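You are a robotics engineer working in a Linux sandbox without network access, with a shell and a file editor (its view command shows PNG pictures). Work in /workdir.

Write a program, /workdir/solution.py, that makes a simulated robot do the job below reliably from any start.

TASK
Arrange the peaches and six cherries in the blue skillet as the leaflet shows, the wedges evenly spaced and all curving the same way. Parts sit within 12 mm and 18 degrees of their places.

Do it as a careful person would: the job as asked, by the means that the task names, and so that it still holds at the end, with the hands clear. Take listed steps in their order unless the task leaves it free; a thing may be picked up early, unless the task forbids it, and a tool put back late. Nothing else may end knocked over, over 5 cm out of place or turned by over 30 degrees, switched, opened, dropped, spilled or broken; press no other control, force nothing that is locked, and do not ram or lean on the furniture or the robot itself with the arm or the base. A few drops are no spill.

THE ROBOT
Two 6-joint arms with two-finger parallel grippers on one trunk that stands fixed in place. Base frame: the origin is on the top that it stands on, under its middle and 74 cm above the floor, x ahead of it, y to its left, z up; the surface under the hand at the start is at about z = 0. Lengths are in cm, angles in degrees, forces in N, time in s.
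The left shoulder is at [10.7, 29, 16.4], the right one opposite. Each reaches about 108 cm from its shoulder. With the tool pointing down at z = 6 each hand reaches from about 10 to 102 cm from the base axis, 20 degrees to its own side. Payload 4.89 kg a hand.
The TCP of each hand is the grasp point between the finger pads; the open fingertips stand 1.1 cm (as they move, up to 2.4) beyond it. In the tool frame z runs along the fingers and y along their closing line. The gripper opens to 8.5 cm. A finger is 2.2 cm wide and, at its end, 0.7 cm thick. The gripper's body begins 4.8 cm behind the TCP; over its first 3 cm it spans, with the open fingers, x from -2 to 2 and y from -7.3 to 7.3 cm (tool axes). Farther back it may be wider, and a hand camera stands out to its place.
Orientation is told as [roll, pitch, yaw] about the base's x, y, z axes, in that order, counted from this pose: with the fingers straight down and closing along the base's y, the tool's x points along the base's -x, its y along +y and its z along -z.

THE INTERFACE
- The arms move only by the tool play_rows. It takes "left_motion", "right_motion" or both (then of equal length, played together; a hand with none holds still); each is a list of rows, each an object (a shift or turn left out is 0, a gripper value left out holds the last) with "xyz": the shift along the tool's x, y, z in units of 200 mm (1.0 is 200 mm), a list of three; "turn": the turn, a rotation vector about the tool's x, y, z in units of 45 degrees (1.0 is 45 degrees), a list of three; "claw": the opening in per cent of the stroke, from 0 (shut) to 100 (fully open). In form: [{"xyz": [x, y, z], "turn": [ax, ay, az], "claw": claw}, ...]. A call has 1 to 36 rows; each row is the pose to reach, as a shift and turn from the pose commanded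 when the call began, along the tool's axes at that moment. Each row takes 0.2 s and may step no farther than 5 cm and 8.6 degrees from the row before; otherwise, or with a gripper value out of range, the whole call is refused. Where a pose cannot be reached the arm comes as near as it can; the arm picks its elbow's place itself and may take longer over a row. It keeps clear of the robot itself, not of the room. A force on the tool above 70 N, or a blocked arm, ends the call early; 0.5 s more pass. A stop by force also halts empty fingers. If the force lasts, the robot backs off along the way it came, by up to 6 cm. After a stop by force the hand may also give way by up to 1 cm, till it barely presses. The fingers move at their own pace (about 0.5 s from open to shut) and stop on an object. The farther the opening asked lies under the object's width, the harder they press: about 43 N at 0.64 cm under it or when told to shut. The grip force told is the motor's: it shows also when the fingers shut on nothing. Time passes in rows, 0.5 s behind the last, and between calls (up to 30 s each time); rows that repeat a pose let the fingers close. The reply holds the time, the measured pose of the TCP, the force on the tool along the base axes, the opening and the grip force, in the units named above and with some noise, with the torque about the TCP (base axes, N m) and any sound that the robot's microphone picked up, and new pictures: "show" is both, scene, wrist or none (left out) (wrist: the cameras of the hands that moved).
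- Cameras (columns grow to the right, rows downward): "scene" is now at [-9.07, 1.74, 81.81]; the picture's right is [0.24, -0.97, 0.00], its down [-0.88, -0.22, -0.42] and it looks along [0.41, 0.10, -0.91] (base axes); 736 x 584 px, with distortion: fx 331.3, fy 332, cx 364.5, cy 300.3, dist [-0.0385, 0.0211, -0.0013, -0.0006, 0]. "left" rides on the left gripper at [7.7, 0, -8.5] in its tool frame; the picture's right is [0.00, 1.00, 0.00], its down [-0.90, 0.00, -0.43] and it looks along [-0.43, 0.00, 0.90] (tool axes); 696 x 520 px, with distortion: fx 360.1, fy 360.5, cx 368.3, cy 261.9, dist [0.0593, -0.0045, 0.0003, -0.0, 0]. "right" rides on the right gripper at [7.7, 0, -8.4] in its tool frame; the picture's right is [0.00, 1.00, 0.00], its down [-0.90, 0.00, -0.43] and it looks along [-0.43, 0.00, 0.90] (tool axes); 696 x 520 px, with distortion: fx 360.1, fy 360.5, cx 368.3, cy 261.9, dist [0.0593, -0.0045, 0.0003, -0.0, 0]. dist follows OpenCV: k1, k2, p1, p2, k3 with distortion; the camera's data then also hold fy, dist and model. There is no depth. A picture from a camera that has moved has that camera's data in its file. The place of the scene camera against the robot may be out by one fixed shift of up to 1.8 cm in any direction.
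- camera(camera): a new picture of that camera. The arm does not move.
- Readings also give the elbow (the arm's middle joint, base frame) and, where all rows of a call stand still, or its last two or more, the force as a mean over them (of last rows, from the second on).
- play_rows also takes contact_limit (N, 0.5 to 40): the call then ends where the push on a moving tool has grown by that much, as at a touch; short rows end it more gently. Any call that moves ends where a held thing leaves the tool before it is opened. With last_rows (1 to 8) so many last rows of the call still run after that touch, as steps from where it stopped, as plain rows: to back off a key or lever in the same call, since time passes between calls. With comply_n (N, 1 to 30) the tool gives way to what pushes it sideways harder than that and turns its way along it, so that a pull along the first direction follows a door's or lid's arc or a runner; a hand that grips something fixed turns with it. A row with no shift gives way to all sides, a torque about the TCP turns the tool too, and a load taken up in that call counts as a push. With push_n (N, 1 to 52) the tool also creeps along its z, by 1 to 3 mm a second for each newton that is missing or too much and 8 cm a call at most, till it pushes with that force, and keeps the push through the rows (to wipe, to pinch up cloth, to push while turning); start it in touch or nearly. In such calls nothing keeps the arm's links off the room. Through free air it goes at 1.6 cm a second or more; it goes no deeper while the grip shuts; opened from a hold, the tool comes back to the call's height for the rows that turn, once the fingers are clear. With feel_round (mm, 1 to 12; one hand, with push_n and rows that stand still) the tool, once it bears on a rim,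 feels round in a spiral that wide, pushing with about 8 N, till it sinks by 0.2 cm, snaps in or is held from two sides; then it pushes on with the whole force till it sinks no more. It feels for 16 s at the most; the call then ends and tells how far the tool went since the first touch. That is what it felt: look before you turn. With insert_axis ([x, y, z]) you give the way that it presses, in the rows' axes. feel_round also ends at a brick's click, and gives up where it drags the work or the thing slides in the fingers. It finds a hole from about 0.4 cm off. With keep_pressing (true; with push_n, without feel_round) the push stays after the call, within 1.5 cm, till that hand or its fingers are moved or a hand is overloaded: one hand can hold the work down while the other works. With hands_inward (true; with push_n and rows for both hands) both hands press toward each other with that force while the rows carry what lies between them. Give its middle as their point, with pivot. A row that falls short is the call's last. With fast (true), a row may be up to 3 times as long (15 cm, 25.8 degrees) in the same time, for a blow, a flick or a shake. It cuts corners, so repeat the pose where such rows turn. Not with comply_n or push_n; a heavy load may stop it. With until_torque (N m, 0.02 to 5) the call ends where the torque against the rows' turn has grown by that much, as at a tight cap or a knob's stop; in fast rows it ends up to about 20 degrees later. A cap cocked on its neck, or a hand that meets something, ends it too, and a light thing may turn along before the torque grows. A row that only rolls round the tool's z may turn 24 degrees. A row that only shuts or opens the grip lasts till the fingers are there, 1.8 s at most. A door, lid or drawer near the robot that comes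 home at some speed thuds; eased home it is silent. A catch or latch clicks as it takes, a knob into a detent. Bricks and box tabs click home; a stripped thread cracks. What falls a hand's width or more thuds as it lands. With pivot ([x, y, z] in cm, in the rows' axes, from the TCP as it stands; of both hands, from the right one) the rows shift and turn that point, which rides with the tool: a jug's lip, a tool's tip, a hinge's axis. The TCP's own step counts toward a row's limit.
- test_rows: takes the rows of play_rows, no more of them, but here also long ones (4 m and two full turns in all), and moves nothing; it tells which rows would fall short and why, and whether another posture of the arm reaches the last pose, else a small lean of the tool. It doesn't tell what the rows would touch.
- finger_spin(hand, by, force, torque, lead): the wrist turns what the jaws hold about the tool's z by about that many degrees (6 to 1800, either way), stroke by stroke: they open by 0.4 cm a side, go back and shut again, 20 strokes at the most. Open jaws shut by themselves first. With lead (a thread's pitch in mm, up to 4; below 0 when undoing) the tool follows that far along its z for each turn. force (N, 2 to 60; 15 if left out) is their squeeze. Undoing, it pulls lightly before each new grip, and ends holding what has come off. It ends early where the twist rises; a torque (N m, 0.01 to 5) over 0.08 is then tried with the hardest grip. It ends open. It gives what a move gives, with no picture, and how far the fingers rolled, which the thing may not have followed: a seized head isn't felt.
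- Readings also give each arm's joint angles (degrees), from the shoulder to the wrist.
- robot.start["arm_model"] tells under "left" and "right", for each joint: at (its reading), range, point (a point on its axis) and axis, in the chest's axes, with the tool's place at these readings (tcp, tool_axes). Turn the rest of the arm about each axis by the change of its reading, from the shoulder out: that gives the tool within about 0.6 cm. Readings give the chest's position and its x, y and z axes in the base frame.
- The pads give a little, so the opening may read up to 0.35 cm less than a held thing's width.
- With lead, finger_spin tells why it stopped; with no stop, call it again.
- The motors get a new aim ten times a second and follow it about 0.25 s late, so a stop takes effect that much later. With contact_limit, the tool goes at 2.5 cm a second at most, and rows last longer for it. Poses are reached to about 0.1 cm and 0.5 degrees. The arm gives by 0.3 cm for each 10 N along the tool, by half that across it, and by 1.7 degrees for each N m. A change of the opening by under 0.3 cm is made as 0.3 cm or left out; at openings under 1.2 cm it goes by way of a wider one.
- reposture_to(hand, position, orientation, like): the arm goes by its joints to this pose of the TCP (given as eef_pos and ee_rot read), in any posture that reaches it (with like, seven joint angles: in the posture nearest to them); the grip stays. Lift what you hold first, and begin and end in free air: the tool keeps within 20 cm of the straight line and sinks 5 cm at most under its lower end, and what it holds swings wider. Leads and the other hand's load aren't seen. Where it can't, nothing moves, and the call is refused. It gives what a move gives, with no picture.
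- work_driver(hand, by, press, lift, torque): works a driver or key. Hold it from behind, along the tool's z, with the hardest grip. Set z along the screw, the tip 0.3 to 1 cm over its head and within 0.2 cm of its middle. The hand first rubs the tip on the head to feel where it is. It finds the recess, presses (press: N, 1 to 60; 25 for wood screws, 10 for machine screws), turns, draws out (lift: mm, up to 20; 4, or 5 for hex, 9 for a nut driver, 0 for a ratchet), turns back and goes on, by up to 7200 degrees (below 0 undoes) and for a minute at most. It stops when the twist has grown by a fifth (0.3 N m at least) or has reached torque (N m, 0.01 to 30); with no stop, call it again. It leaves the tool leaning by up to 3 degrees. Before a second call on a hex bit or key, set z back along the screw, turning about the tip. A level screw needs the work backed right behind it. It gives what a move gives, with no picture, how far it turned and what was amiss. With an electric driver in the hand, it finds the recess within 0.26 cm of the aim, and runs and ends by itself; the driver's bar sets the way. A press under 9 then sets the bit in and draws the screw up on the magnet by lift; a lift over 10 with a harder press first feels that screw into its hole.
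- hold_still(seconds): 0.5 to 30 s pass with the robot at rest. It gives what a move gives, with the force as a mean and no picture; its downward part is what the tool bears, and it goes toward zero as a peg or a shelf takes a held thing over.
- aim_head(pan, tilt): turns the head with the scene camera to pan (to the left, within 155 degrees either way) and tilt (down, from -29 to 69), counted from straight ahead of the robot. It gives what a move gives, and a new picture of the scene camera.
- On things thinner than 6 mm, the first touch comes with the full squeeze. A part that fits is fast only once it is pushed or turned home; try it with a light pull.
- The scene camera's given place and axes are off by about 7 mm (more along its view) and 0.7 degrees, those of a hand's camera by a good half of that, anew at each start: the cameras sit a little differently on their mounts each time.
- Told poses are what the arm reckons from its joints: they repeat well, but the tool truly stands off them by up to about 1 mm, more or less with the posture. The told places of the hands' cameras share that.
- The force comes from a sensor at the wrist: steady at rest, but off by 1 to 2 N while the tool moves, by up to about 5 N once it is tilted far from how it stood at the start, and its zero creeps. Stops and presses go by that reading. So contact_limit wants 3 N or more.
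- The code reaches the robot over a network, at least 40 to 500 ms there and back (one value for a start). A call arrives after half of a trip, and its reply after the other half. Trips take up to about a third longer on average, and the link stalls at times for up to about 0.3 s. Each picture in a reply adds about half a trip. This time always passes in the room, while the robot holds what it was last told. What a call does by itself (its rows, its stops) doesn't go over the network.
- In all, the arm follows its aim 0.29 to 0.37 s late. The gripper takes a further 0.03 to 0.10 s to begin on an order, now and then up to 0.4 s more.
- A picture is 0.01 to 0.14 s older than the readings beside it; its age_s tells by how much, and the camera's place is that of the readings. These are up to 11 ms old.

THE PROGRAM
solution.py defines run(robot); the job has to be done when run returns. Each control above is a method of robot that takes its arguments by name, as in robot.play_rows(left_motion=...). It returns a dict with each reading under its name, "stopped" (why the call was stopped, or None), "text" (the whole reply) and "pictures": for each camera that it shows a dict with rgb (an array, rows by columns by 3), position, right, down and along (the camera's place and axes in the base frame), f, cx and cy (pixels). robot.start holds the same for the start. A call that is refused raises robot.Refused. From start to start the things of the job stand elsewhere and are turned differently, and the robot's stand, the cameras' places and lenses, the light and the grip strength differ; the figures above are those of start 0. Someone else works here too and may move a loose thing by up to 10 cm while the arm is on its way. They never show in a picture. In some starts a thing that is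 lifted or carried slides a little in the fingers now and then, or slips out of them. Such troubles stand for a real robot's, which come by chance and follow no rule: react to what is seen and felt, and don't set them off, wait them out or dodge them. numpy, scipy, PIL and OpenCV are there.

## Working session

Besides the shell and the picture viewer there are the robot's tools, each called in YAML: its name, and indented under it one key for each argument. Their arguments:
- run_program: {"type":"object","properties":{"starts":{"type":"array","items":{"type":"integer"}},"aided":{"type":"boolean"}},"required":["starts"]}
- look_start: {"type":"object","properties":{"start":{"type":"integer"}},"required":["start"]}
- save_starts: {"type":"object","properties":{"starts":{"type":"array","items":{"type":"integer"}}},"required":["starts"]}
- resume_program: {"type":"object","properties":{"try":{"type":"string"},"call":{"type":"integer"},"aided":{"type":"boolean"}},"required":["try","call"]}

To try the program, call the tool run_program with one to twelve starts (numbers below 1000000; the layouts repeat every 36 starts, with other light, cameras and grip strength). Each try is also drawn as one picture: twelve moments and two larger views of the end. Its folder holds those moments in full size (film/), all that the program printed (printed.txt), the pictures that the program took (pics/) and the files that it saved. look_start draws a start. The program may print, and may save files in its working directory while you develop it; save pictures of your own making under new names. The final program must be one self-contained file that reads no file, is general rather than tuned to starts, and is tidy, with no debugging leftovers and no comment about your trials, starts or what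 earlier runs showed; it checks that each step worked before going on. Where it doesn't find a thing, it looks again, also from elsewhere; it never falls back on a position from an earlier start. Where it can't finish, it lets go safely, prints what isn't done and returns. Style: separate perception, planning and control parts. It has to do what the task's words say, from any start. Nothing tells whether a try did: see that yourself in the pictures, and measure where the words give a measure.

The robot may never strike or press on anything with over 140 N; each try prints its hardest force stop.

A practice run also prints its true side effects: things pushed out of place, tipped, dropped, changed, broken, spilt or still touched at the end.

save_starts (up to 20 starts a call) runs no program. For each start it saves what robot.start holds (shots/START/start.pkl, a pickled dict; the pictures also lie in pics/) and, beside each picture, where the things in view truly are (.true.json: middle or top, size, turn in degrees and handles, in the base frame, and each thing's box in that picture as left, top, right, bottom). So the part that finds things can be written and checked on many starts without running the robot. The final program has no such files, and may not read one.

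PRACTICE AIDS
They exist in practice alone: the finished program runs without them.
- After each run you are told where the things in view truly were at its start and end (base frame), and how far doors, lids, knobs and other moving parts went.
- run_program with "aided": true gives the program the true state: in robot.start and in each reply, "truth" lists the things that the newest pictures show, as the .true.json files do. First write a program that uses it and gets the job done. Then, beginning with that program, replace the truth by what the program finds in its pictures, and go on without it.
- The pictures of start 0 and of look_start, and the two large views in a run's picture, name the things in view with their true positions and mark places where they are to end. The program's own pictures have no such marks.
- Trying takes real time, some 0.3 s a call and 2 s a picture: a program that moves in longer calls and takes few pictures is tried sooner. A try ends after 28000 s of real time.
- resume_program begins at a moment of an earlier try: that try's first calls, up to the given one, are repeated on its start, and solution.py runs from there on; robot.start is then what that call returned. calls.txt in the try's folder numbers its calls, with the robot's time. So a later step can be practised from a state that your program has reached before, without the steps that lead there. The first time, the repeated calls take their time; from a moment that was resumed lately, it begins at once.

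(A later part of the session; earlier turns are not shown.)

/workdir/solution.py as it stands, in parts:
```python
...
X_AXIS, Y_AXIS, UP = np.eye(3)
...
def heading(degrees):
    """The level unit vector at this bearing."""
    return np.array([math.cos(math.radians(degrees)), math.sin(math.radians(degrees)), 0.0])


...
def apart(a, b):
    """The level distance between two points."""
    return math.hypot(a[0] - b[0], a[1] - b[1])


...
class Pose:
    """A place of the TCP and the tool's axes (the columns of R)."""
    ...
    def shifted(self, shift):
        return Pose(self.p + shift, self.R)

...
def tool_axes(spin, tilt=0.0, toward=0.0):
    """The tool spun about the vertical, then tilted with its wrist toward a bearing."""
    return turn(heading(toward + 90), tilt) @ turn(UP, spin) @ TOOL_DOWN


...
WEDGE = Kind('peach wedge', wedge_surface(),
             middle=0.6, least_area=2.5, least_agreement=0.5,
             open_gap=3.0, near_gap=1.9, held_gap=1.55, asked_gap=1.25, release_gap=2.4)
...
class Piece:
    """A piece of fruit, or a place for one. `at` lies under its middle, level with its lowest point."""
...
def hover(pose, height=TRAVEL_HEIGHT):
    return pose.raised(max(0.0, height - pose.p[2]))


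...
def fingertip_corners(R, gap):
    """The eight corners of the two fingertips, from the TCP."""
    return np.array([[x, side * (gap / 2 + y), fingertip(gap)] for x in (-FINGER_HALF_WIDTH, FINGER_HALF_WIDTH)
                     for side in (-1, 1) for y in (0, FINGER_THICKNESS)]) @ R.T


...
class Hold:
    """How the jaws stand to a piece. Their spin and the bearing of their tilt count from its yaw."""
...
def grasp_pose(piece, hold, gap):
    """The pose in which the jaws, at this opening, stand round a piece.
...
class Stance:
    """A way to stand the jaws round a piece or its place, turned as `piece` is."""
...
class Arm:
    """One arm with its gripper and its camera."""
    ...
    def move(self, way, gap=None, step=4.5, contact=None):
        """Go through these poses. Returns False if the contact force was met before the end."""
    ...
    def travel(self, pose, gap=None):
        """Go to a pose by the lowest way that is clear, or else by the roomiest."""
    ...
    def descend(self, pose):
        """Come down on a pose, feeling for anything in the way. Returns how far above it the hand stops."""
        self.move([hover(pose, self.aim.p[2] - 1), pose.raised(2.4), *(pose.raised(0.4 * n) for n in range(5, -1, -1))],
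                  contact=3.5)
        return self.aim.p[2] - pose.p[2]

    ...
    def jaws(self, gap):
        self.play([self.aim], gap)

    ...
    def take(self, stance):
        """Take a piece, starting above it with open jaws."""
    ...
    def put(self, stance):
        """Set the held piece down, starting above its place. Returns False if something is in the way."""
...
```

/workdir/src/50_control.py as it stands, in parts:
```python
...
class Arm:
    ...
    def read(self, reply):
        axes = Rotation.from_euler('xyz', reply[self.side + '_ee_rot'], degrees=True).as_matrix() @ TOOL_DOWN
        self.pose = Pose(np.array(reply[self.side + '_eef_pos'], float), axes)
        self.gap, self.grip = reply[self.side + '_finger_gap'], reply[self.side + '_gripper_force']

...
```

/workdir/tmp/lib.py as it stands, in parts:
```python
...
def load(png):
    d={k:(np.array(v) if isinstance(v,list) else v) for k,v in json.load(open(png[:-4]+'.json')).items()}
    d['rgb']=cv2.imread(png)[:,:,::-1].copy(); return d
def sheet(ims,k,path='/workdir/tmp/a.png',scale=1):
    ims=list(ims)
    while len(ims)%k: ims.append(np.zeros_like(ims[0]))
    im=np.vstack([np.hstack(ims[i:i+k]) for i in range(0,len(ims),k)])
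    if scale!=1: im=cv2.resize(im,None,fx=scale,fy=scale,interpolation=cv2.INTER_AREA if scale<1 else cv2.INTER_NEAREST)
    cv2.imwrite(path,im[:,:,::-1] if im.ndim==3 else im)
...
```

View /workdir/start0/pics/000_scene.png

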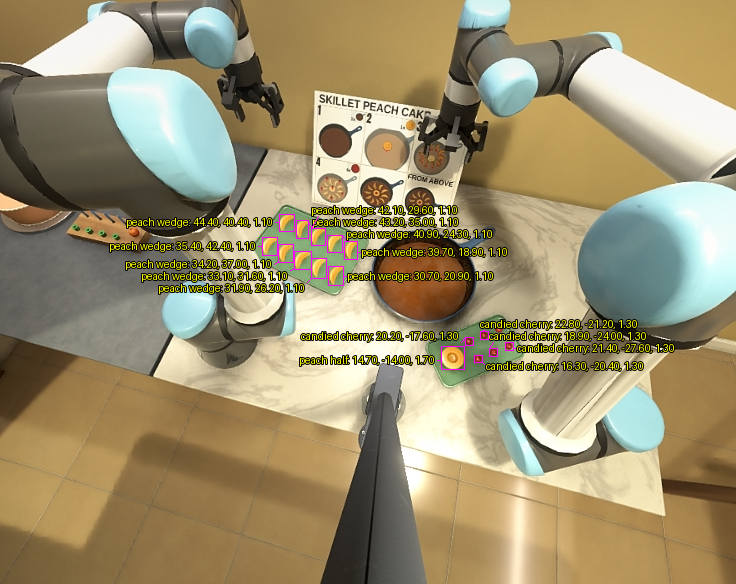

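```bash
cd /workdir && ls runs/033_start1 runs/036_start13 runs/032_start13; cat runs/036_start13/printed.txt; cat runs/033_start1/printed.txt; grep -v '^ *[0-9]* *[0-9.]* *\. ' runs/033_start1/trace.txt | head -120
```

```text
runs/032_start13:
calls.txt
film
film.png
log.pkl
pics
printed.txt
solution.py
trace.txt

runs/033_start1:
calls.txt
film
film.png
log.pkl
pics
printed.txt
solution.py
trace.txt

runs/036_start13:
calls.txt
film
film.png
pics
printed.txt
solution.py
[([30.1, 5.4, 2.1], -121.0, 90), ([38.4, 4.1, 1.5], 66.0, 25), ([41.9, 0.6, 1.5], 30.0, 25), ([42.8, -4.1, 1.5], -6.0, 25), ([40.6, -8.4, 1.5], -42.0, 25)]
right 0 0 1.3 0.5 blocked [0. 0. 0.] -121.0 90
right 0 0 1.6 0 blocked [0. 0. 0.] -121.0 90
right 3.4 90 1.0 0.6 blocked [0. 0. 0.] -121.0 90
right 3.4 90 1.5 0.3 blocked [0. 0. 0.] -121.0 90
right 4.2 90 1.6 0.2 blocked [0. 0. 0.] -121.0 90
right 0 0 1.0 1.0 blocked [0. 0. 0.] -121.0 90
the peach wedge slipped out of the jaws; looking again
there is no room for the peach wedge; looking again
the peach wedge does not lie as it should; looking again
skillet [34.91  7.07] -42.0 real 1044
   0    0.0  arrange
   0    0.0   survey
   0    0.0    find_dishes
   7   10.6     -> 
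   7   10.6    look_over left
   7   10.6     measure_skillet left
   7   10.6      two_views left [37.   5.5  0. ] 50.37
   7   10.6       view left [33.15  8.69  0.  ] 26 50.37
  11   14.4       view left [40.85  2.31  0.  ] 26 50.37
  15   16.4       -> ( )
  15   16.4      view left [34.78  6.36  0.  ] 16 170.37
  20   25.6      view left [34.78  6.36  0.  ] 16 290.37
  24   30.4      note_pieces ( )
  24   30.4        count {}
  24   30.4     measure_tray left 0
  24   30.4      two_views left [37.28 40.67  0.  ] -3.12
  24   30.4       view left [37.   35.68  0.  ] 26 -3.12
  28   34.1       view left [37.55 45.67  0.  ] 26 -3.12
  32   36.1       -> ( )
  32   36.1      note_pieces ( )
  32   36.1        seen wedge[30.76 53.24  0.5 ]/-3 err 0.15 0 tilt 25 z 1.1
  32   36.1        seen wedge[40.06 52.77  0.5 ]/-9 err 0.24 -1 tilt 25 z 1.1
  32   36.1        seen wedge[30.41 47.74  0.5 ]/2 err 0.14 1 tilt 25 z 1.1
  32   36.1        seen wedge[29.57 31.22  0.5 ]/-2 err 0.07 0 tilt 25 z 1.1
  32   36.1        seen wedge[39.7  47.26  0.5 ]/2 err 0.19 -1 tilt 25 z 1.1
  32   36.1        seen wedge[38.81 30.71  0.5 ]/2 err 0.11 -1 tilt 25 z 1.1
  32   36.1        seen wedge[39.45 41.72  0.5 ]/-7 err 0.19 -2 tilt 25 z 1.1
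  32   36.1        seen wedge[39.12 36.22  0.5 ]/-6 err 0.12 -0 tilt 25 z 1.1
  32   36.1        seen wedge[29.88 36.73  0.5 ]/0 err 0.09 0 tilt 25 z 1.1
  32   36.1        seen wedge[30.18 42.25  0.5 ]/-9 err 0.09 0 tilt 25 z 1.1
  32   36.1        count {'peach wedge': 10}
  32   36.1    look_over right
  32   36.1     measure_skillet right
  32   36.1      two_views right [34.94  6.99  0.  ] 47.94
  32   36.1       view right [38.66  3.64  0.  ] 26 47.94
  39   44.2       view right [31.23 10.34  0.  ] 26 47.94
  43   46.3       -> ( )
  43   46.3      view right [34.88  7.28  0.  ] 16 167.94
  47   51.0      view right [34.88  7.28  0.  ] 16 287.94
  51   58.8      note_pieces ( )
  51   58.8        seen wedge[29.49 31.43  0.5 ]/-1 err 0.23 1 tilt 25 z 1.1
  51   58.8        count {'peach wedge': 10}
  51   58.8     measure_tray right 1
  51   58.8      two_views right [ 24.07 -24.35   0.  ] -27.47
  51   58.8       view right [ 26.38 -19.91   0.  ] 26 -27.47
  55   62.4       view right [ 21.76 -28.78   0.  ] 26 -27.47
  59   64.4       -> ( )
  59   64.4      note_pieces ( )
  59   64.4        seen  half[ 24.04 -17.88   0.5 ]/0 err 0.16 0 tilt 0 z 1.7
  59   64.4        seen herry[ 19.35 -32.28   0.5 ]/0 None
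  59   64.4        seen herry[ 21.41 -28.38   0.5 ]/0 err 0.03 -0 tilt 0 z 1.3
  59   64.4        seen herry[ 17.09 -26.16   0.5 ]/0 err 0.04 0 tilt 0 z 1.3
  59   64.4        seen herry[ 15.07 -30.1    0.5 ]/0 err 0.03 0 tilt 0 z 1.3
  59   64.4        seen herry[ 19.11 -22.27   0.5 ]/0 err 0.09 0 tilt 0 z 1.3
  59   64.4        seen herry[ 23.4  -24.44   0.5 ]/0 err 0.06 -0 tilt 0 z 1.3
  59   64.4        count {'peach half': 1, 'cherry': 6, 'peach wedge': 10}
  59   64.4   fill 0
  59   64.4    advance 0 (0) ( half[ 24.04 -17.88   0.5 ]/0)
  61   64.4     fetch right  half[ 24.04 -17.88   0.5 ]/0 [ half[ 24.04 -17.88   0.5 ]/53 s0 t0 c0.0]
  63   68.9      look_again right  half[ 24.04 -17.88   0.5 ]/0
  64   68.9       ->  half[ 24.11 -18.     0.5 ]/0
  64   68.9      take [ half[ 24.11 -18.     0.5 ]/53 s0 t0 c0.0]
  64   68.9       descend P[ 24.11 -18.     3.72]
  65   72.9        -> 0.00
  68   76.9      -> True
  68   76.9     deliver right Hold(spin=0, tilt=0, toward=0, cost=0.0) 0 0
  72   80.0      put [ half[34.91  7.06  0.9 ]/59 s0 t0 c0.0]
  72   80.0       descend P[34.91  7.06  4.17]
  73   84.2        -> 0.03
  75   86.8       -> True
  75   86.8      look_again right  half[34.91  7.06  0.9 ]/59
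  76   86.8       ->  half[34.85  7.09  0.9 ]/59
  76   86.8    measure_skillet right
  76   86.8     two_views right [34.91  7.06  0.  ] 47.92
  76   86.8      view right [31.2  10.41  0.  ] 26 47.92
  80   89.3      view right [38.62  3.71  0.  ] 26 47.92
  84   91.3      -> ( )
  84   91.3     note_pieces ( )
  84   91.3       seen  half[34.94  7.17  0.9 ]/0 err 0.09 0 tilt 0 z 2.1
  84   91.3       seen wedge[29.45 31.46  0.5 ]/-1 err 0.27 1 tilt 25 z 1.1
  84   91.3       count {'peach half': 1, 'peach wedge': 10, 'cherry': 6}
  84   91.3    -> True
  84   91.3   fill 1
  84   91.3    advance 1 <10> <10>
  91   97.2     fetch left wedge[40.06 52.77  0.5 ]/-9 [wedge[40.06 52.77  0.5 ]/-9 s0 t26 c2.3]
  93  100.4      look_again left wedge[40.06 52.77  0.5 ]/-9
  94  100.4       -> wedge[39.92 52.67  0.5 ]/-9
  94  100.4      take [wedge[39.92 52.67  0.5 ]/-9 s0 t26 c2.3]
  94  100.4       descend P[40.13 53.96  3.94]
  95  104.3        -> 0.00
 101  112.8      -> True
 101  112.8     deliver left Hold(spin=0, tilt=26, toward=90, cost=0.0) 1 1
 105  116.5      put [wedge[42.66  6.25  0.9 ]/-6 s0 t26 c0.0]
 105  116.5       descend P[42.8  7.6  3.9]
 106  120.5        -> 0.00
 108  123.4       -> True
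 108  123.4      look_again left wedge[42.66  6.25  0.9 ]/-6
 109  123.4       -> wedge[42.63  5.94  0.9 ]/-6
 109  123.4    advance 1 <9> <9>
 113  123.4     fetch left wedge[38.81 30.71  0.5 ]/2 [wedge[38.81 30.71  0.5 ]/2 s180 t26 c0.0]
 115  130.3      look_again left wedge[38.81 30.71  0.5 ]/2
 116  130.3       -> wedge[38.81 30.71  0.5 ]/2
 116  130.3      take [wedge[38.81 30.71  0.5 ]/2 s180 t26 c0.0]
 116  130.3       descend P[38.77 32.02  3.94]
 117  134.3        -> 0.00
 123  142.8      -> True
 123  142.8     deliver left Hold(spin=180, tilt=26, toward=90, cost=0.3) 1 5
 126  144.6      TROUBLE the peach wedge slipped out of the jaws
 126  144.6     TROUBLE the peach wedge slipped out of the jaws
 126  144.6    recover
 128  146.7     look_over left
 128  146.7      measure_skillet left
 128  146.7       two_views left [34.9   7.07  0.  ] 48.02
 128  146.7        view left [31.19 10.41  0.  ] 26 48.02
 132  151.4        view left [38.62  3.72  0.  ] 26 48.02
 136  153.4        -> ( )
 136  153.4       note_pieces ( )
 136  153.4         seen  half[34.98  7.1   0.9 ]/0 err 0.02 0 tilt 0 z 2.1
 136  153.4         seen wedge[42.74  6.04  0.9 ]/-7 err 0.15 -1 tilt 25 z 1.5
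 136  153.4         seen wedge[29.5  31.41  0.5 ]/-1 err 0.21 1 tilt 25 z 1.1
```

```bash
cd /workdir && ls runs/036_start13/pics | tail; tail -30 runs/036_start13/calls.txt | cut -c1-220; python3 -c "
exec(open('tmp/lib.py').read())
F=sorted(glob.glob('runs/036_start13/pics/*.png'))
print(F[-8:])
sheet([cv2.imread(f)[:,:,::-1] for f in F[-7:-5]],2)
"
```

```text
253_left.json
253_left.png
259_left.json
259_left.png
264_left.json
264_left.png
269_left.json
269_left.png
275_left.json
275_left.png
213 248.3 s test_rows
214 251.0 s play_rows
215 254.4 s play_rows
216 255.9 s play_rows
217 256.0 s camera
218 256.0 s test_rows
219 257.3 s play_rows
220 260.7 s play_rows
221 262.2 s play_rows
222 262.2 s camera
223 262.3 s test_rows
224 266.0 s play_rows
225 268.6 s play_rows
226 270.1 s play_rows
227 270.1 s camera
228 270.2 s test_rows
229 271.5 s play_rows
230 274.1 s play_rows
231 275.6 s play_rows
232 275.6 s camera
233 275.7 s test_rows
234 277.2 s play_rows
235 279.8 s play_rows
236 281.3 s play_rows
237 281.3 s camera
238 281.4 s test_rows
239 285.1 s play_rows
240 288.5 s play_rows
241 290.0 s play_rows
242 290.1 s camera
['runs/036_start13/pics/239_left.png', 'runs/036_start13/pics/242_left.png', 'runs/036_start13/pics/248_left.png', 'runs/036_start13/pics/253_left.png', 'runs/036_start13/pics/259_left.png', 'runs/036_start13/pics/264_left.png', 'runs/036_start13/pics/269_left.png', 'runs/036_start13/pics/275_left.png']
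```

View /workdir/tmp/a.png

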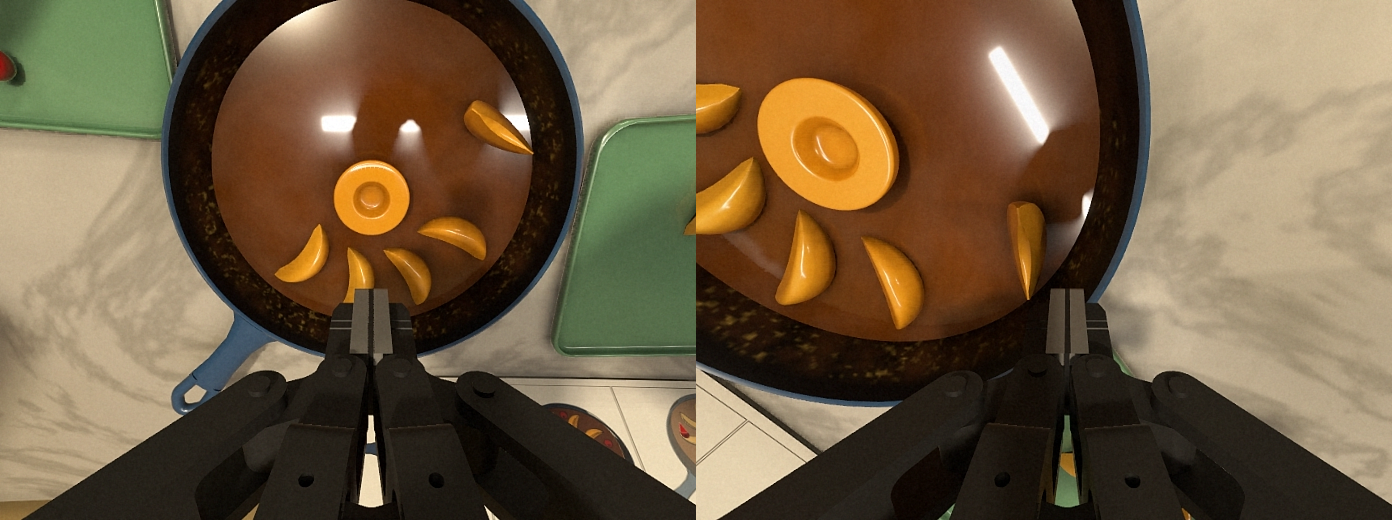

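```bash
cd /workdir && cat > dev/e31.py <<'EOF'

np.set_printoptions(precision=2, suppress=True)
def truth_near(robot,arm,c):
    r=robot.camera(camera=arm.side)
    T=[t for t in r['truth'] if t['name']=='peach wedge']
    t=min(T,key=lambda t:apart(t['centre'],c)); return np.array(t['centre']),t['yaw'],t['tilt']
def shove(L,c,b,floor,h,gap,spin,d0,d1,rise=0,tilt=0,toward=0):
    R=tool_axes(spin,tilt,toward); C=fingertip_corners(R,gap); off=np.append(C.mean(0)[:2],C[:,2].min())
    a=Pose(np.append((c+heading(b)*d0)[:2],floor+h)-off,R); e=Pose(np.append((c+heading(b)*d1)[:2],floor+h+rise)-off,R)
    L.travel(hover(a),gap)
    if L.descend(a)>0.3: L.rise(); return 'blocked'
    ok=L.move([e],step=0.4,contact=4); L.rise()
    return ok
def near0(a,ref=0): return (a-ref+90)%180-90+ref
def run(robot):
    L=Arm(robot,'left'); R=Arm(robot,'right'); S=np.array([34.9,-3.05,0])
    L.travel(Pose(S+UP*20,tool_axes(0)),3)
    T=robot.camera(camera='left')['truth']
    t=[t for t in T if 'wedge' in t['name'] and t['tilt']>60][0]; c,y,t=np.array(t['centre']),t['yaw'],t['tilt']
    boat=Piece(WEDGE,np.append(c[:2],0.9),y)   # leans toward y+90 = -31: the skillet's middle
    hold=Hold(180,26,90)
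    st=Stance(boat,hold,grasp_pose(boat,hold,3.0),0)
    L.travel(hover(st.pose),3.0); L.take(st); print('held',L.gap,L.grip); robot.camera(camera='left')
    spot=Piece(WEDGE,np.array([28.0,-4.0,0.9]),y-20)
    if MODE=='roll':
        R2=tool_axes(spot.yaw+180,38,spot.yaw-90); C=fingertip_corners(R2,1.55)
        pose=Pose(spot.at-np.append(C.mean(0)[:2],C[:,2].min())+UP*0.2,R2)
        L.travel(hover(pose)); robot.camera(camera='left'); print('desc',L.descend(pose)); L.load=None
        L.jaws(2.6); robot.camera(camera='left')
        L.move([L.aim.shifted(L.aim.back*1.0+heading(spot.yaw-90)*1.0),L.aim.shifted(L.aim.back*2.5+heading(spot.yaw-90)*1.5)],step=0.4); L.rise()
        print('rolled',truth_near(robot,L,spot.at),spot.at,spot.yaw); return
    st=Stance(spot,hold,grasp_pose(spot,hold,2.4),0)
    L.travel(hover(st.pose)); L.put(st)
    c,y,t=truth_near(robot,L,spot.at); print('moved',c,y,t)
    for k,(gap,sp,h,rise) in enumerate(VARIANTS):
        if t<40: break
        b=y+90
        if heading(b)@(spot.at-c)<0: b+=180
        half=0.7 if sp==0 else 1.1
        ok=shove(L,c,b,0.9,h,gap,near0(y+sp),-1.4-half,1.6-half,rise)
        c2,y2,t=truth_near(robot,L,c); print('right',gap,sp,h,rise,ok,c2-c,y2,t); c,y=c2,y2
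VARIANTS=[(0,0,1.3,0.5),(0,0,1.6,0),(3.4,90,1.0,0.6),(3.4,90,1.5,0.3),(4.2,90,1.6,0.2),(0,0,1.0,1.0)]
MODE='push'
EOF
cat src/*.py dev/e31.py > solution.py
```

```text
(no output)
```

resume_program:
  try: "032_start13"
  call: 209
  aided: true

```text
start 13: the program ran to its end; ended at 331 s after 55 calls; force stops 0; side effects: none; picture: runs/037_start13/film.png
truly, at the start (base frame, cm): peach wedge middle [34.7, 39.4, 1.1], turned 2.0 degrees; peach wedge middle [34.9, 33.9, 1.1], turned 7.0 degrees; peach wedge middle [35.2, 28.4, 1.1], turned -4.0 degrees; peach wedge middle [35.4, 22.9, 1.1], turned 6.0 degrees; peach wedge middle [35.7, 17.4, 1.1], turned 4.0 degrees; peach wedge middle [43.9, 39.8, 1.1], turned -3.0 degrees; peach wedge middle [44.1, 34.3, 1.1], turned 8.0 degrees; peach wedge middle [44.4, 28.8, 1.1], turned 0.0 degrees; peach wedge middle [44.6, 23.3, 1.1], turned 0.0 degrees; peach wedge middle [44.8, 17.8, 1.1], turned 8.0 degrees; peach half middle [24.8, -20.9, 1.7], turned -93.0 degrees; candied cherry middle [22.0, -26.9, 1.3], turned -93.0 degrees; candied cherry middle [21.8, -31.3, 1.3], turned -43.0 degrees; candied cherry middle [21.6, -35.7, 1.3], turned 7.0 degrees; candied cherry middle [26.8, -27.2, 1.3], turned 57.0 degrees; candied cherry middle [26.6, -31.6, 1.3], turned 107.0 degrees
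truly, at the end (base frame, cm): peach wedge middle [34.7, 39.4, 1.1], turned 2.0 degrees; peach wedge middle [34.9, 33.9, 1.1], turned 7.0 degrees; peach wedge middle [35.2, 28.4, 1.1], turned -4.0 degrees; peach wedge middle [35.4, 22.9, 1.1], turned 6.0 degrees; peach wedge middle [27.9, -4.0, 2.1], turned -143.0 degrees; peach wedge middle [43.9, 39.8, 1.1], turned -3.0 degrees; peach wedge middle [38.4, 4.1, 1.5], turned 66.0 degrees; peach wedge middle [41.9, 0.6, 1.5], turned 30.0 degrees; peach wedge middle [42.8, -4.1, 1.5], turned -6.0 degrees; peach wedge middle [40.6, -8.4, 1.5], turned -42.0 degrees; peach half middle [35.9, -2.4, 2.1], turned -92.0 degrees; candied cherry middle [22.1, -26.9, 1.3], turned -93.0 degrees; candied cherry middle [21.8, -31.3, 1.3], turned -43.0 degrees; candied cherry middle [21.6, -35.7, 1.3], turned 7.0 degrees; candied cherry middle [26.8, -27.2, 1.3], turned 57.0 degrees; candied cherry middle [26.6, -31.6, 1.3], turned 107.0 degrees
held 1.68 11.5
moved [28.  -4.   2.1] -130.0 90
right 0 0 1.3 0.5 True [ 1.3 -0.8  0. ] -112.0 120
right 0 0 1.6 0 True [-1.6  0.8  0. ] -133.0 60
right 3.4 90 1.0 0.6 True [ 1.3 -1.   0. ] -118.0 120
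right 3.4 90 1.5 0.3 True [-1.2  1.   0. ] -138.0 60
right 4.2 90 1.6 0.2 True [ 1.1 -0.9  0. ] -122.0 120
right 0 0 1.0 1.0 True [-1.   0.9  0. ] -143.0 60
```

```bash
cd /workdir && sed -i "s/^MODE='push'/MODE='roll'/" dev/e31.py && cat src/*.py dev/e31.py > solution.py && tail -1 solution.py
```

```text
MODE='roll'
```

resume_program:
  try: "032_start13"
  call: 209
  aided: true

```text
start 13: the program ran to its end; ended at 275 s after 22 calls; force stops 0; side effects: none; picture: runs/038_start13/film.png
truly, at the start (base frame, cm): peach wedge middle [34.7, 39.4, 1.1], turned 2.0 degrees; peach wedge middle [34.9, 33.9, 1.1], turned 7.0 degrees; peach wedge middle [35.2, 28.4, 1.1], turned -4.0 degrees; peach wedge middle [35.4, 22.9, 1.1], turned 6.0 degrees; peach wedge middle [35.7, 17.4, 1.1], turned 4.0 degrees; peach wedge middle [43.9, 39.8, 1.1], turned -3.0 degrees; peach wedge middle [44.1, 34.3, 1.1], turned 8.0 degrees; peach wedge middle [44.4, 28.8, 1.1], turned 0.0 degrees; peach wedge middle [44.6, 23.3, 1.1], turned 0.0 degrees; peach wedge middle [44.8, 17.8, 1.1], turned 8.0 degrees; peach half middle [24.8, -20.9, 1.7], turned -93.0 degrees; candied cherry middle [22.0, -26.9, 1.3], turned -93.0 degrees; candied cherry middle [21.8, -31.3, 1.3], turned -43.0 degrees; candied cherry middle [21.6, -35.7, 1.3], turned 7.0 degrees; candied cherry middle [26.8, -27.2, 1.3], turned 57.0 degrees; candied cherry middle [26.6, -31.6, 1.3], turned 107.0 degrees
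truly, at the end (base frame, cm): peach wedge middle [35.2, 28.4, 1.1], turned -4.0 degrees; peach wedge middle [35.4, 22.9, 1.1], turned 6.0 degrees; peach wedge middle [28.1, -5.4, 2.1], turned -112.0 degrees; peach wedge middle [43.9, 39.8, 1.1], turned -3.0 degrees; peach wedge middle [38.4, 4.1, 1.5], turned 66.0 degrees; peach wedge middle [41.9, 0.6, 1.5], turned 30.0 degrees; peach wedge middle [42.8, -4.1, 1.5], turned -6.0 degrees; peach wedge middle [40.6, -8.4, 1.5], turned -42.0 degrees; peach half middle [34.9, -3.0, 2.1], turned -88.0 degrees; candied cherry middle [22.1, -26.9, 1.3], turned -93.0 degrees; candied cherry middle [21.8, -31.3, 1.3], turned -43.0 degrees; candied cherry middle [21.6, -35.7, 1.3], turned 7.0 degrees; candied cherry middle [26.8, -27.2, 1.3], turned 57.0 degrees; candied cherry middle [26.6, -31.6, 1.3], turned 107.0 degrees; candied cherry middle [26.4, -36.0, 1.3], turned 157.0 degrees; blue skillet middle [39.2, -6.9, 3.0], turned -42.0 degrees
held 1.68 11.0
desc 0.7158902999605501
rolled (array([28.1, -5.4,  2.1]), -112.0, 90) [28.  -4.   0.9] -141.0
```

```bash
cd /workdir && python3 -c "
exec(open('tmp/lib.py').read())
F=sorted(glob.glob('runs/038_start13/pics/*.png'))
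print(F[-6:])
sheet([cv2.imread(f)[150:470,200:540,::-1] for f in F[-4:]],4)
"
```

```text
['runs/038_start13/pics/240_left.png', 'runs/038_start13/pics/243_left.png', 'runs/038_start13/pics/254_left.png', 'runs/038_start13/pics/257_left.png', 'runs/038_start13/pics/260_left.png', 'runs/038_start13/pics/264_left.png']
```

View /workdir/tmp/a.png

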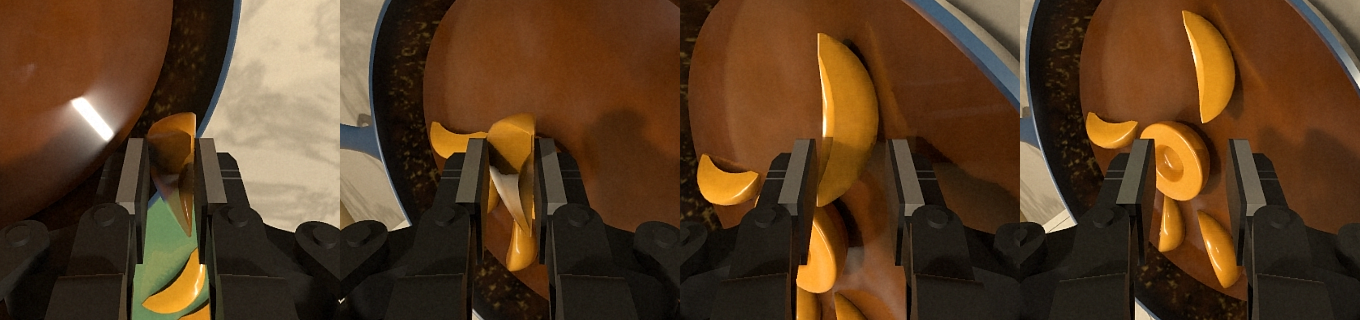

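```bash
cd /workdir && python3 -c "
exec(open('tmp/lib.py').read())
F=sorted(glob.glob('runs/037_start13/pics/*.png'))
print(F[-9:])
sheet([cv2.imread(f)[90:330,240:500,::-1] for f in F[-8:]],4,scale=1.5)
"; grep -o '"name": "peach wedge"[^}]*}' shots/0/pics/000_scene.true.json | head -2; python3 - <<'EOF'
import json
d=json.load(open('/workdir/shots/0/pics/000_scene.true.json'))
print(d[0] if isinstance(d,list) else d)
EOF
```

```text
['runs/037_start13/pics/243_left.png', 'runs/037_start13/pics/254_left.png', 'runs/037_start13/pics/260_left.png', 'runs/037_start13/pics/267_left.png', 'runs/037_start13/pics/274_left.png', 'runs/037_start13/pics/280_left.png', 'runs/037_start13/pics/287_left.png', 'runs/037_start13/pics/293_left.png', 'runs/037_start13/pics/300_left.png']
"name": "peach wedge", "centre": [35.4, 42.4, 1.1], "size": [6.2, 2.6, 2.1], "yaw": -12.0, "tilt": 25, "foot_top_z": [-0.4, 2.6], "box": [262, 237, 277, 255]}
"name": "peach wedge", "centre": [34.2, 37.0, 1.1], "size": [6.2, 2.6, 2.1], "yaw": -8.0, "tilt": 25, "foot_top_z": [-0.4, 2.6], "box": [278, 244, 293, 262]}
{'time_s': 0.0, 'things': [{'name': 'peach wedge', 'centre': [35.4, 42.4, 1.1], 'size': [6.2, 2.6, 2.1], 'yaw': -12.0, 'tilt': 25, 'foot_top_z': [-0.4, 2.6], 'box': [262, 237, 277, 255]}, {'name': 'peach wedge', 'centre': [34.2, 37.0, 1.1], 'size': [6.2, 2.6, 2.1], 'yaw': -8.0, 'tilt': 25, 'foot_top_z': [-0.4, 2.6], 'box': [278, 244, 293, 262]}, {'name': 'peach wedge', 'centre': [33.1, 31.6, 1.1], 'size': [6.2, 2.6, 2.1], 'yaw': -18.0, 'tilt': 25, 'foot_top_z': [-0.4, 2.6], 'box': [294, 251, 311, 269]}, {'name': 'peach wedge', 'centre': [31.9, 26.2, 1.1], 'size': [6.2, 2.6, 2.1], 'yaw': -9.0, 'tilt': 25, 'foot_top_z': [-0.4, 2.6], 'box': [311, 258, 326, 278]}, {'name': 'peach wedge', 'centre':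 [30.7, 20.9, 1.1], 'size': [6.2, 2.6, 2.1], 'yaw': -11.0, 'tilt': 25, 'foot_top_z': [-0.4, 2.6], 'box': [328, 266, 343, 285]}, {'name': 'peach wedge', 'centre': [44.4, 40.4, 1.1], 'size': [6.2, 2.6, 2.1], 'yaw': -18.0, 'tilt': 25, 'foot_top_z': [-0.4, 2.6], 'box': [279, 214, 294, 231]}, {'name': 'peach wedge', 'centre': [43.2, 35.0, 1.1], 'size': [6.2, 2.6, 2.1], 'yaw': -7.0, 'tilt': 25, 'foot_top_z': [-0.4, 2.6], 'box': [296, 220, 308, 238]}, {'name': 'peach wedge', 'centre': [42.1, 29.6, 1.1], 'size': [6.2, 2.6, 2.1], 'yaw': -15.0, 'tilt': 25, 'foot_top_z': [-0.4, 2.6], 'box': [311, 228, 325, 245]}, {'name': 'peach wedge', 'centre': [40.9, 24.3, 1.1], 'size': [6.2, 2.6, 2.1], 'yaw': -15.0, 'tilt': 25, 'foot_top_z': [-0.4, 2.6], 'box': [327, 235, 342, 252]}, {'name': 'peach wedge', 'centre': [39.7, 18.9, 1.1], 'size': [6.2, 2.6, 2.1], 'yaw': -7.0, 'tilt': 25, 'foot_top_z': [-0.4, 2.6], 'box': [344, 241, 357, 259]}, {'name': 'peach half', 'centre': [14.7, -14.0, 1.7], 'size': [5.6, 5.6, 2.3], 'yaw': -54.0, 'tilt': 0, 'foot_top_z': [0.5, 2.8], 'box': [441, 346, 464, 369]}, {'name': 'candied cherry', 'centre': [16.3, -20.4, 1.3], 'size': [1.9, 1.9, 1.7], 'yaw': -54.0, 'tilt': 0, 'foot_top_z': [0.5, 2.2], 'box': [474, 355, 482, 362]}, {'name': 'candied cherry', 'centre': [18.9, -24.0, 1.3], 'size': [1.9, 1.9, 1.7], 'yaw': -4.0, 'tilt': 0, 'foot_top_z': [0.5, 2.2], 'box': [489, 348, 497, 356]}, {'name': 'candied cherry', 'centre': [21.4, -27.6, 1.3], 'size': [1.9, 1.9, 1.7], 'yaw': 46.0, 'tilt': 0, 'foot_top_z': [0.5, 2.2], 'box': [505, 342, 513, 350]}, {'name': 'candied cherry', 'centre': [20.2, -17.6, 1.3], 'size': [1.9, 1.9, 1.7], 'yaw': 96.0, 'tilt': 0, 'foot_top_z': [0.5, 2.2], 'box': [465, 337, 473, 345]}, {'name': 'candied cherry', 'centre': [22.8, -21.2, 1.3], 'size':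 [1.9, 1.9, 1.7], 'yaw': 146.0, 'tilt': 0, 'foot_top_z': [0.5, 2.2], 'box': [480, 331, 488, 339]}]}
```

View /workdir/tmp/a.png

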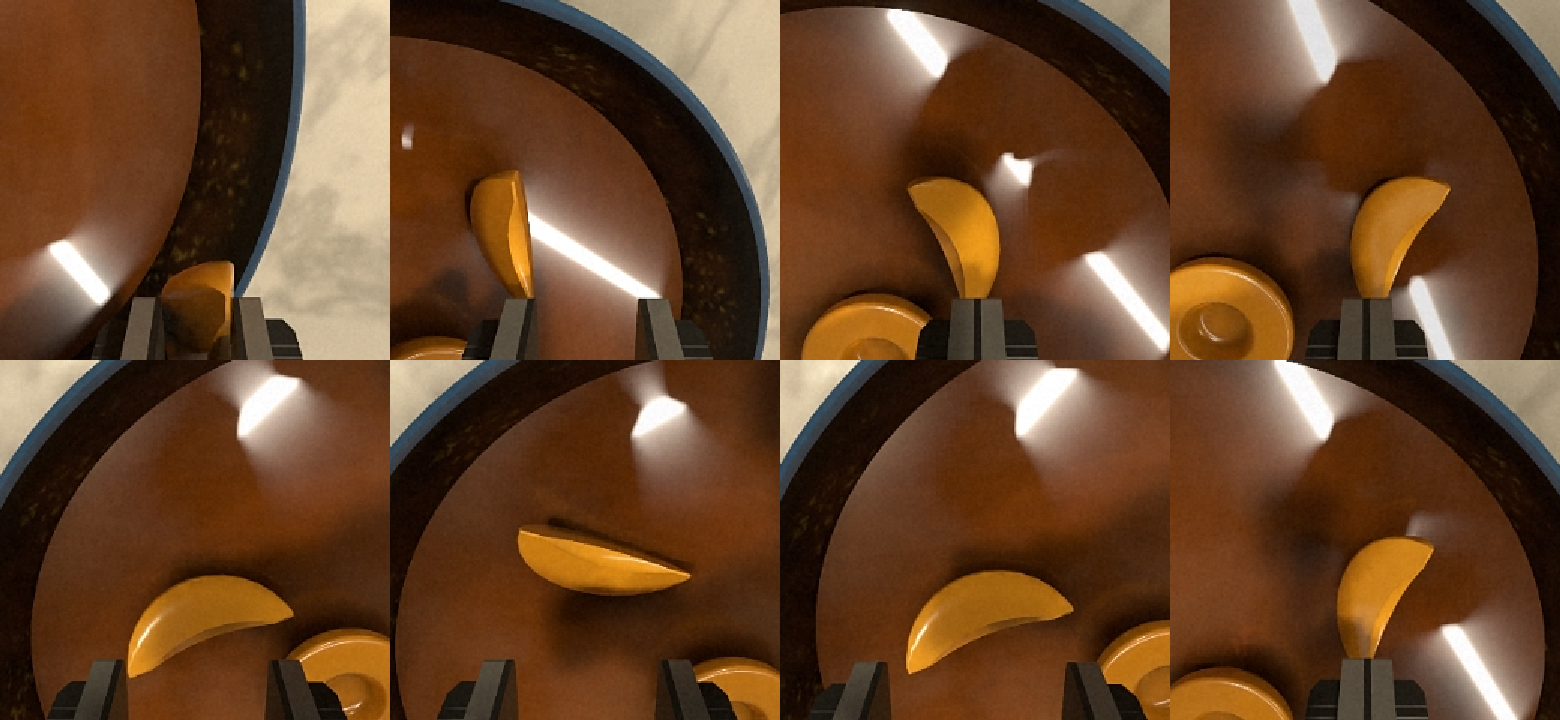

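```bash
cd /workdir && sed -n 208,232p runs/037_start13/calls.txt | tr '\n' ';'; cat > dev/e32.py <<'EOF'

np.set_printoptions(precision=2, suppress=True)
def truth_near(robot,arm,c):
    r=robot.camera(camera=arm.side)
    T=[t for t in r['truth'] if t['name']=='peach wedge']
    t=min(T,key=lambda t:apart(t['centre'],c)); return np.array(t['centre']),t['yaw'],t['tilt']
def near0(a,ref=0): return (a-ref+90)%180-90+ref
def scoop(L,robot,c,b,floor,tilt,gap,path):
    R=tool_axes(near0(b+90),tilt,b+180); C=fingertip_corners(R,gap); low=C[np.argsort(C[:,2])[:4]]
    off=np.append(low[2:].mean(0)[:2],C[:,2].min())
    P=[Pose(np.append((c+heading(b)*y)[:2],floor+z)-off,R) for y,z in path]
    L.travel(hover(P[0]),gap)
    if L.descend(P[0])>0.3: L.rise(); return 'blocked'
    out=[]
    for part in (P[1:2],P[2:5],P[5:]):
        out.append(L.move(part,step=0.4,contact=4)); out.append(truth_near(robot,L,c))
    L.rise()
    return out
def run(robot):
    L=Arm(robot,'left'); R=Arm(robot,'right'); S=np.array([34.9,-3.05,0])
    c,y,t=truth_near(robot,L,np.array([28.0,-4.0,0.9])); print('start',c,y,t)
    for tilt,gap,path in VARIANTS:
        if t<40 or t>140: break
        b=y+90
        if heading(b)@(np.array([28.0,-4.0,0.9])+[0,-0.5,0]-c)<0: b+=180
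        print(b,scoop(L,robot,c,b,0.9,tilt,gap,path))
        c2,y2,t=truth_near(robot,L,c); print('right',tilt,gap,c2-c,y2,t); c,y=c2,y2
A=[(-2.0,1.0),(0.8,1.0),(-0.7,1.0),(-0.7,0.1),(0.9,0.1),(1.5,0.5),(2.2,1.1),(3.0,1.4)]
VARIANTS=[(30,6.5,A),(30,6.5,A)]
EOF
cat src/*.py dev/e32.py > solution.py
```

```text
208 245.2 s play_rows;209 245.2 s camera;210 245.3 s test_rows;211 247.9 s play_rows;212 248.0 s camera;213 248.1 s test_rows;214 251.2 s play_rows;215 254.7 s play_rows;216 256.6 s play_rows;217 257.5 s play_rows;218 259.0 s play_rows;219 260.0 s play_rows;220 261.1 s play_rows;221 262.8 s play_rows;222 262.8 s camera;223 262.9 s test_rows;224 264.6 s play_rows;225 268.3 s play_rows;226 269.4 s play_rows;227 271.0 s play_rows;228 271.1 s camera;229 271.2 s test_rows;230 273.2 s play_rows;231 276.7 s play_rows;232 279.0 s play_rows;
```

resume_program:
  try: "037_start13"
  call: 228
  aided: true

```text
start 13: the program ran to its end; ended at 302 s after 23 calls; force stops 0; side effects: none; picture: runs/039_start13/film.png
truly, at the start (base frame, cm): peach wedge middle [34.7, 39.4, 1.1], turned 2.0 degrees; peach wedge middle [34.9, 33.9, 1.1], turned 7.0 degrees; peach wedge middle [35.2, 28.4, 1.1], turned -4.0 degrees; peach wedge middle [35.4, 22.9, 1.1], turned 6.0 degrees; peach wedge middle [35.7, 17.4, 1.1], turned 4.0 degrees; peach wedge middle [43.9, 39.8, 1.1], turned -3.0 degrees; peach wedge middle [44.1, 34.3, 1.1], turned 8.0 degrees; peach wedge middle [44.4, 28.8, 1.1], turned 0.0 degrees; peach wedge middle [44.6, 23.3, 1.1], turned 0.0 degrees; peach wedge middle [44.8, 17.8, 1.1], turned 8.0 degrees; peach half middle [24.8, -20.9, 1.7], turned -93.0 degrees; candied cherry middle [22.0, -26.9, 1.3], turned -93.0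 degrees; candied cherry middle [21.8, -31.3, 1.3], turned -43.0 degrees; candied cherry middle [21.6, -35.7, 1.3], turned 7.0 degrees; candied cherry middle [26.8, -27.2, 1.3], turned 57.0 degrees; candied cherry middle [26.6, -31.6, 1.3], turned 107.0 degrees
truly, at the end (base frame, cm): peach wedge middle [34.7, 39.4, 1.1], turned 2.0 degrees; peach wedge middle [34.9, 33.9, 1.1], turned 7.0 degrees; peach wedge middle [35.2, 28.4, 1.1], turned -4.0 degrees; peach wedge middle [35.4, 22.9, 1.1], turned 6.0 degrees; peach wedge middle [27.7, -4.9, 2.1], turned -125.0 degrees; peach wedge middle [43.9, 39.8, 1.1], turned -3.0 degrees; peach wedge middle [38.4, 4.1, 1.5], turned 66.0 degrees; peach wedge middle [41.9, 0.6, 1.5], turned 30.0 degrees; peach wedge middle [42.8, -4.1, 1.5], turned -6.0 degrees; peach wedge middle [40.6, -8.4, 1.5], turned -42.0 degrees; peach half middle [35.6, -2.4, 2.1], turned -92.0 degrees; candied cherry middle [22.1, -26.9, 1.3], turned -93.0 degrees; candied cherry middle [21.8, -31.3, 1.3], turned -43.0 degrees; candied cherry middle [21.6, -35.7, 1.3], turned 7.0 degrees; candied cherry middle [26.8, -27.2, 1.3], turned 57.0 degrees; candied cherry middle [26.6, -31.6, 1.3], turned 107.0 degrees
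start [28.  -4.   2.1] -130.0 90
-40.0 [True, (array([29.2, -4.7,  2.1]), -122.0, 90), True, (array([29.6, -5. ,  2.1]), -122.0, 90), True, (array([30.9, -5.9,  2.1]), -102.0, 120)]
right 30 6.5 [ 2.9 -1.9  0. ] -102.0 120
168.0 [True, (array([29.7, -5.5,  2.1]), -110.0, 90), True, (array([29.2, -5.4,  2.1]), -109.0, 90), True, (array([27.7, -4.9,  2.1]), -125.0, 60)]
right 30 6.5 [-3.2  1.   0. ] -125.0 60
```

```bash
cd /workdir && python3 - <<'EOF'
s=open('dev/e32.py').read()
s=s.replace("""    c,y,t=truth_near(robot,L,np.array([28.0,-4.0,0.9])); print('start',c,y,t)
""","""    L.travel(Pose(S+UP*20,tool_axes(0)),3)
    T=robot.camera(camera='left')['truth']
    t=[t for t in T if 'wedge' in t['name'] and t['tilt']>60][0]; c,y,t=np.array(t['centre']),t['yaw'],t['tilt']
    boat=Piece(WEDGE,np.append(c[:2],0.9),y); hold=Hold(180,26,90)
    st=Stance(boat,hold,grasp_pose(boat,hold,3.0),0)
    L.travel(hover(st.pose),3.0); L.take(st); print('held',L.gap,L.grip)
    spot=Piece(WEDGE,np.array([27.5,-3.0,0.9]),-185)
    st=Stance(spot,hold,grasp_pose(spot,hold,2.4),0)
    L.travel(hover(st.pose)); L.put(st)
    c,y,t=truth_near(robot,L,np.array([28.0,-4.0,0.9])); print('start',c,y,t)
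""")
s=s.replace("A=[(-2.0,1.0),(0.8,1.0),(-0.7,1.0),","A=[(-2.0,1.45),(0.8,1.45),(-0.7,1.45),")
s=s.replace("np.array([28.0,-4.0,0.9])+[0,-0.5,0]-c","np.array([27.5,-3.3,0.9])-c")
open('dev/e32.py','w').write(s)
EOF
cat src/*.py dev/e32.py > solution.py
```

```text
(no output)
```

resume_program:
  try: "032_start13"
  call: 209
  aided: true

```text
start 13: the program ran to its end; ended at 288 s after 29 calls; force stops 0; side effects: none; picture: runs/040_start13/film.png
truly, at the start (base frame, cm): peach wedge middle [34.7, 39.4, 1.1], turned 2.0 degrees; peach wedge middle [34.9, 33.9, 1.1], turned 7.0 degrees; peach wedge middle [35.2, 28.4, 1.1], turned -4.0 degrees; peach wedge middle [35.4, 22.9, 1.1], turned 6.0 degrees; peach wedge middle [35.7, 17.4, 1.1], turned 4.0 degrees; peach wedge middle [43.9, 39.8, 1.1], turned -3.0 degrees; peach wedge middle [44.1, 34.3, 1.1], turned 8.0 degrees; peach wedge middle [44.4, 28.8, 1.1], turned 0.0 degrees; peach wedge middle [44.6, 23.3, 1.1], turned 0.0 degrees; peach wedge middle [44.8, 17.8, 1.1], turned 8.0 degrees; peach half middle [24.8, -20.9, 1.7], turned -93.0 degrees; candied cherry middle [22.0, -26.9, 1.3], turned -93.0 degrees; candied cherry middle [21.8, -31.3, 1.3], turned -43.0 degrees; candied cherry middle [21.6, -35.7, 1.3], turned 7.0 degrees; candied cherry middle [26.8, -27.2, 1.3], turned 57.0 degrees; candied cherry middle [26.6, -31.6, 1.3], turned 107.0 degrees
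truly, at the end (base frame, cm): peach wedge middle [34.7, 39.4, 1.1], turned 2.0 degrees; peach wedge middle [34.9, 33.9, 1.1], turned 7.0 degrees; peach wedge middle [35.2, 28.4, 1.1], turned -4.0 degrees; peach wedge middle [28.1, -6.7, 1.5], turned -154.0 degrees; peach wedge middle [43.9, 39.8, 1.1], turned -3.0 degrees; peach wedge middle [38.4, 4.1, 1.5], turned 66.0 degrees; peach wedge middle [41.9, 0.6, 1.5], turned 30.0 degrees; peach wedge middle [42.8, -4.1, 1.5], turned -6.0 degrees; peach wedge middle [40.6, -8.4, 1.5], turned -42.0 degrees; peach half middle [34.9, -3.0, 2.1], turned -88.0 degrees; candied cherry middle [22.1, -26.9, 1.3], turned -93.0 degrees; candied cherry middle [21.8, -31.3, 1.3], turned -43.0 degrees; candied cherry middle [21.6, -35.7, 1.3], turned 7.0 degrees; candied cherry middle [26.8, -27.2, 1.3], turned 57.0 degrees; candied cherry middle [26.6, -31.6, 1.3], turned 107.0 degrees; candied cherry middle [26.4, -36.0, 1.3], turned 157.0 degrees
held 1.68 11.2
start [27.5 -3.   2.1] -177.0 90
-87.0 [True, (array([27.8, -4.1,  2.1]), -154.0, 120), True, (array([27.8, -4.8,  2.1]), -167.0, 120), True, (array([28.1, -6.7,  1.5]), -154.0, 155)]
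right 30 6.5 [ 0.6 -3.7 -0.6] -154.0 155
```

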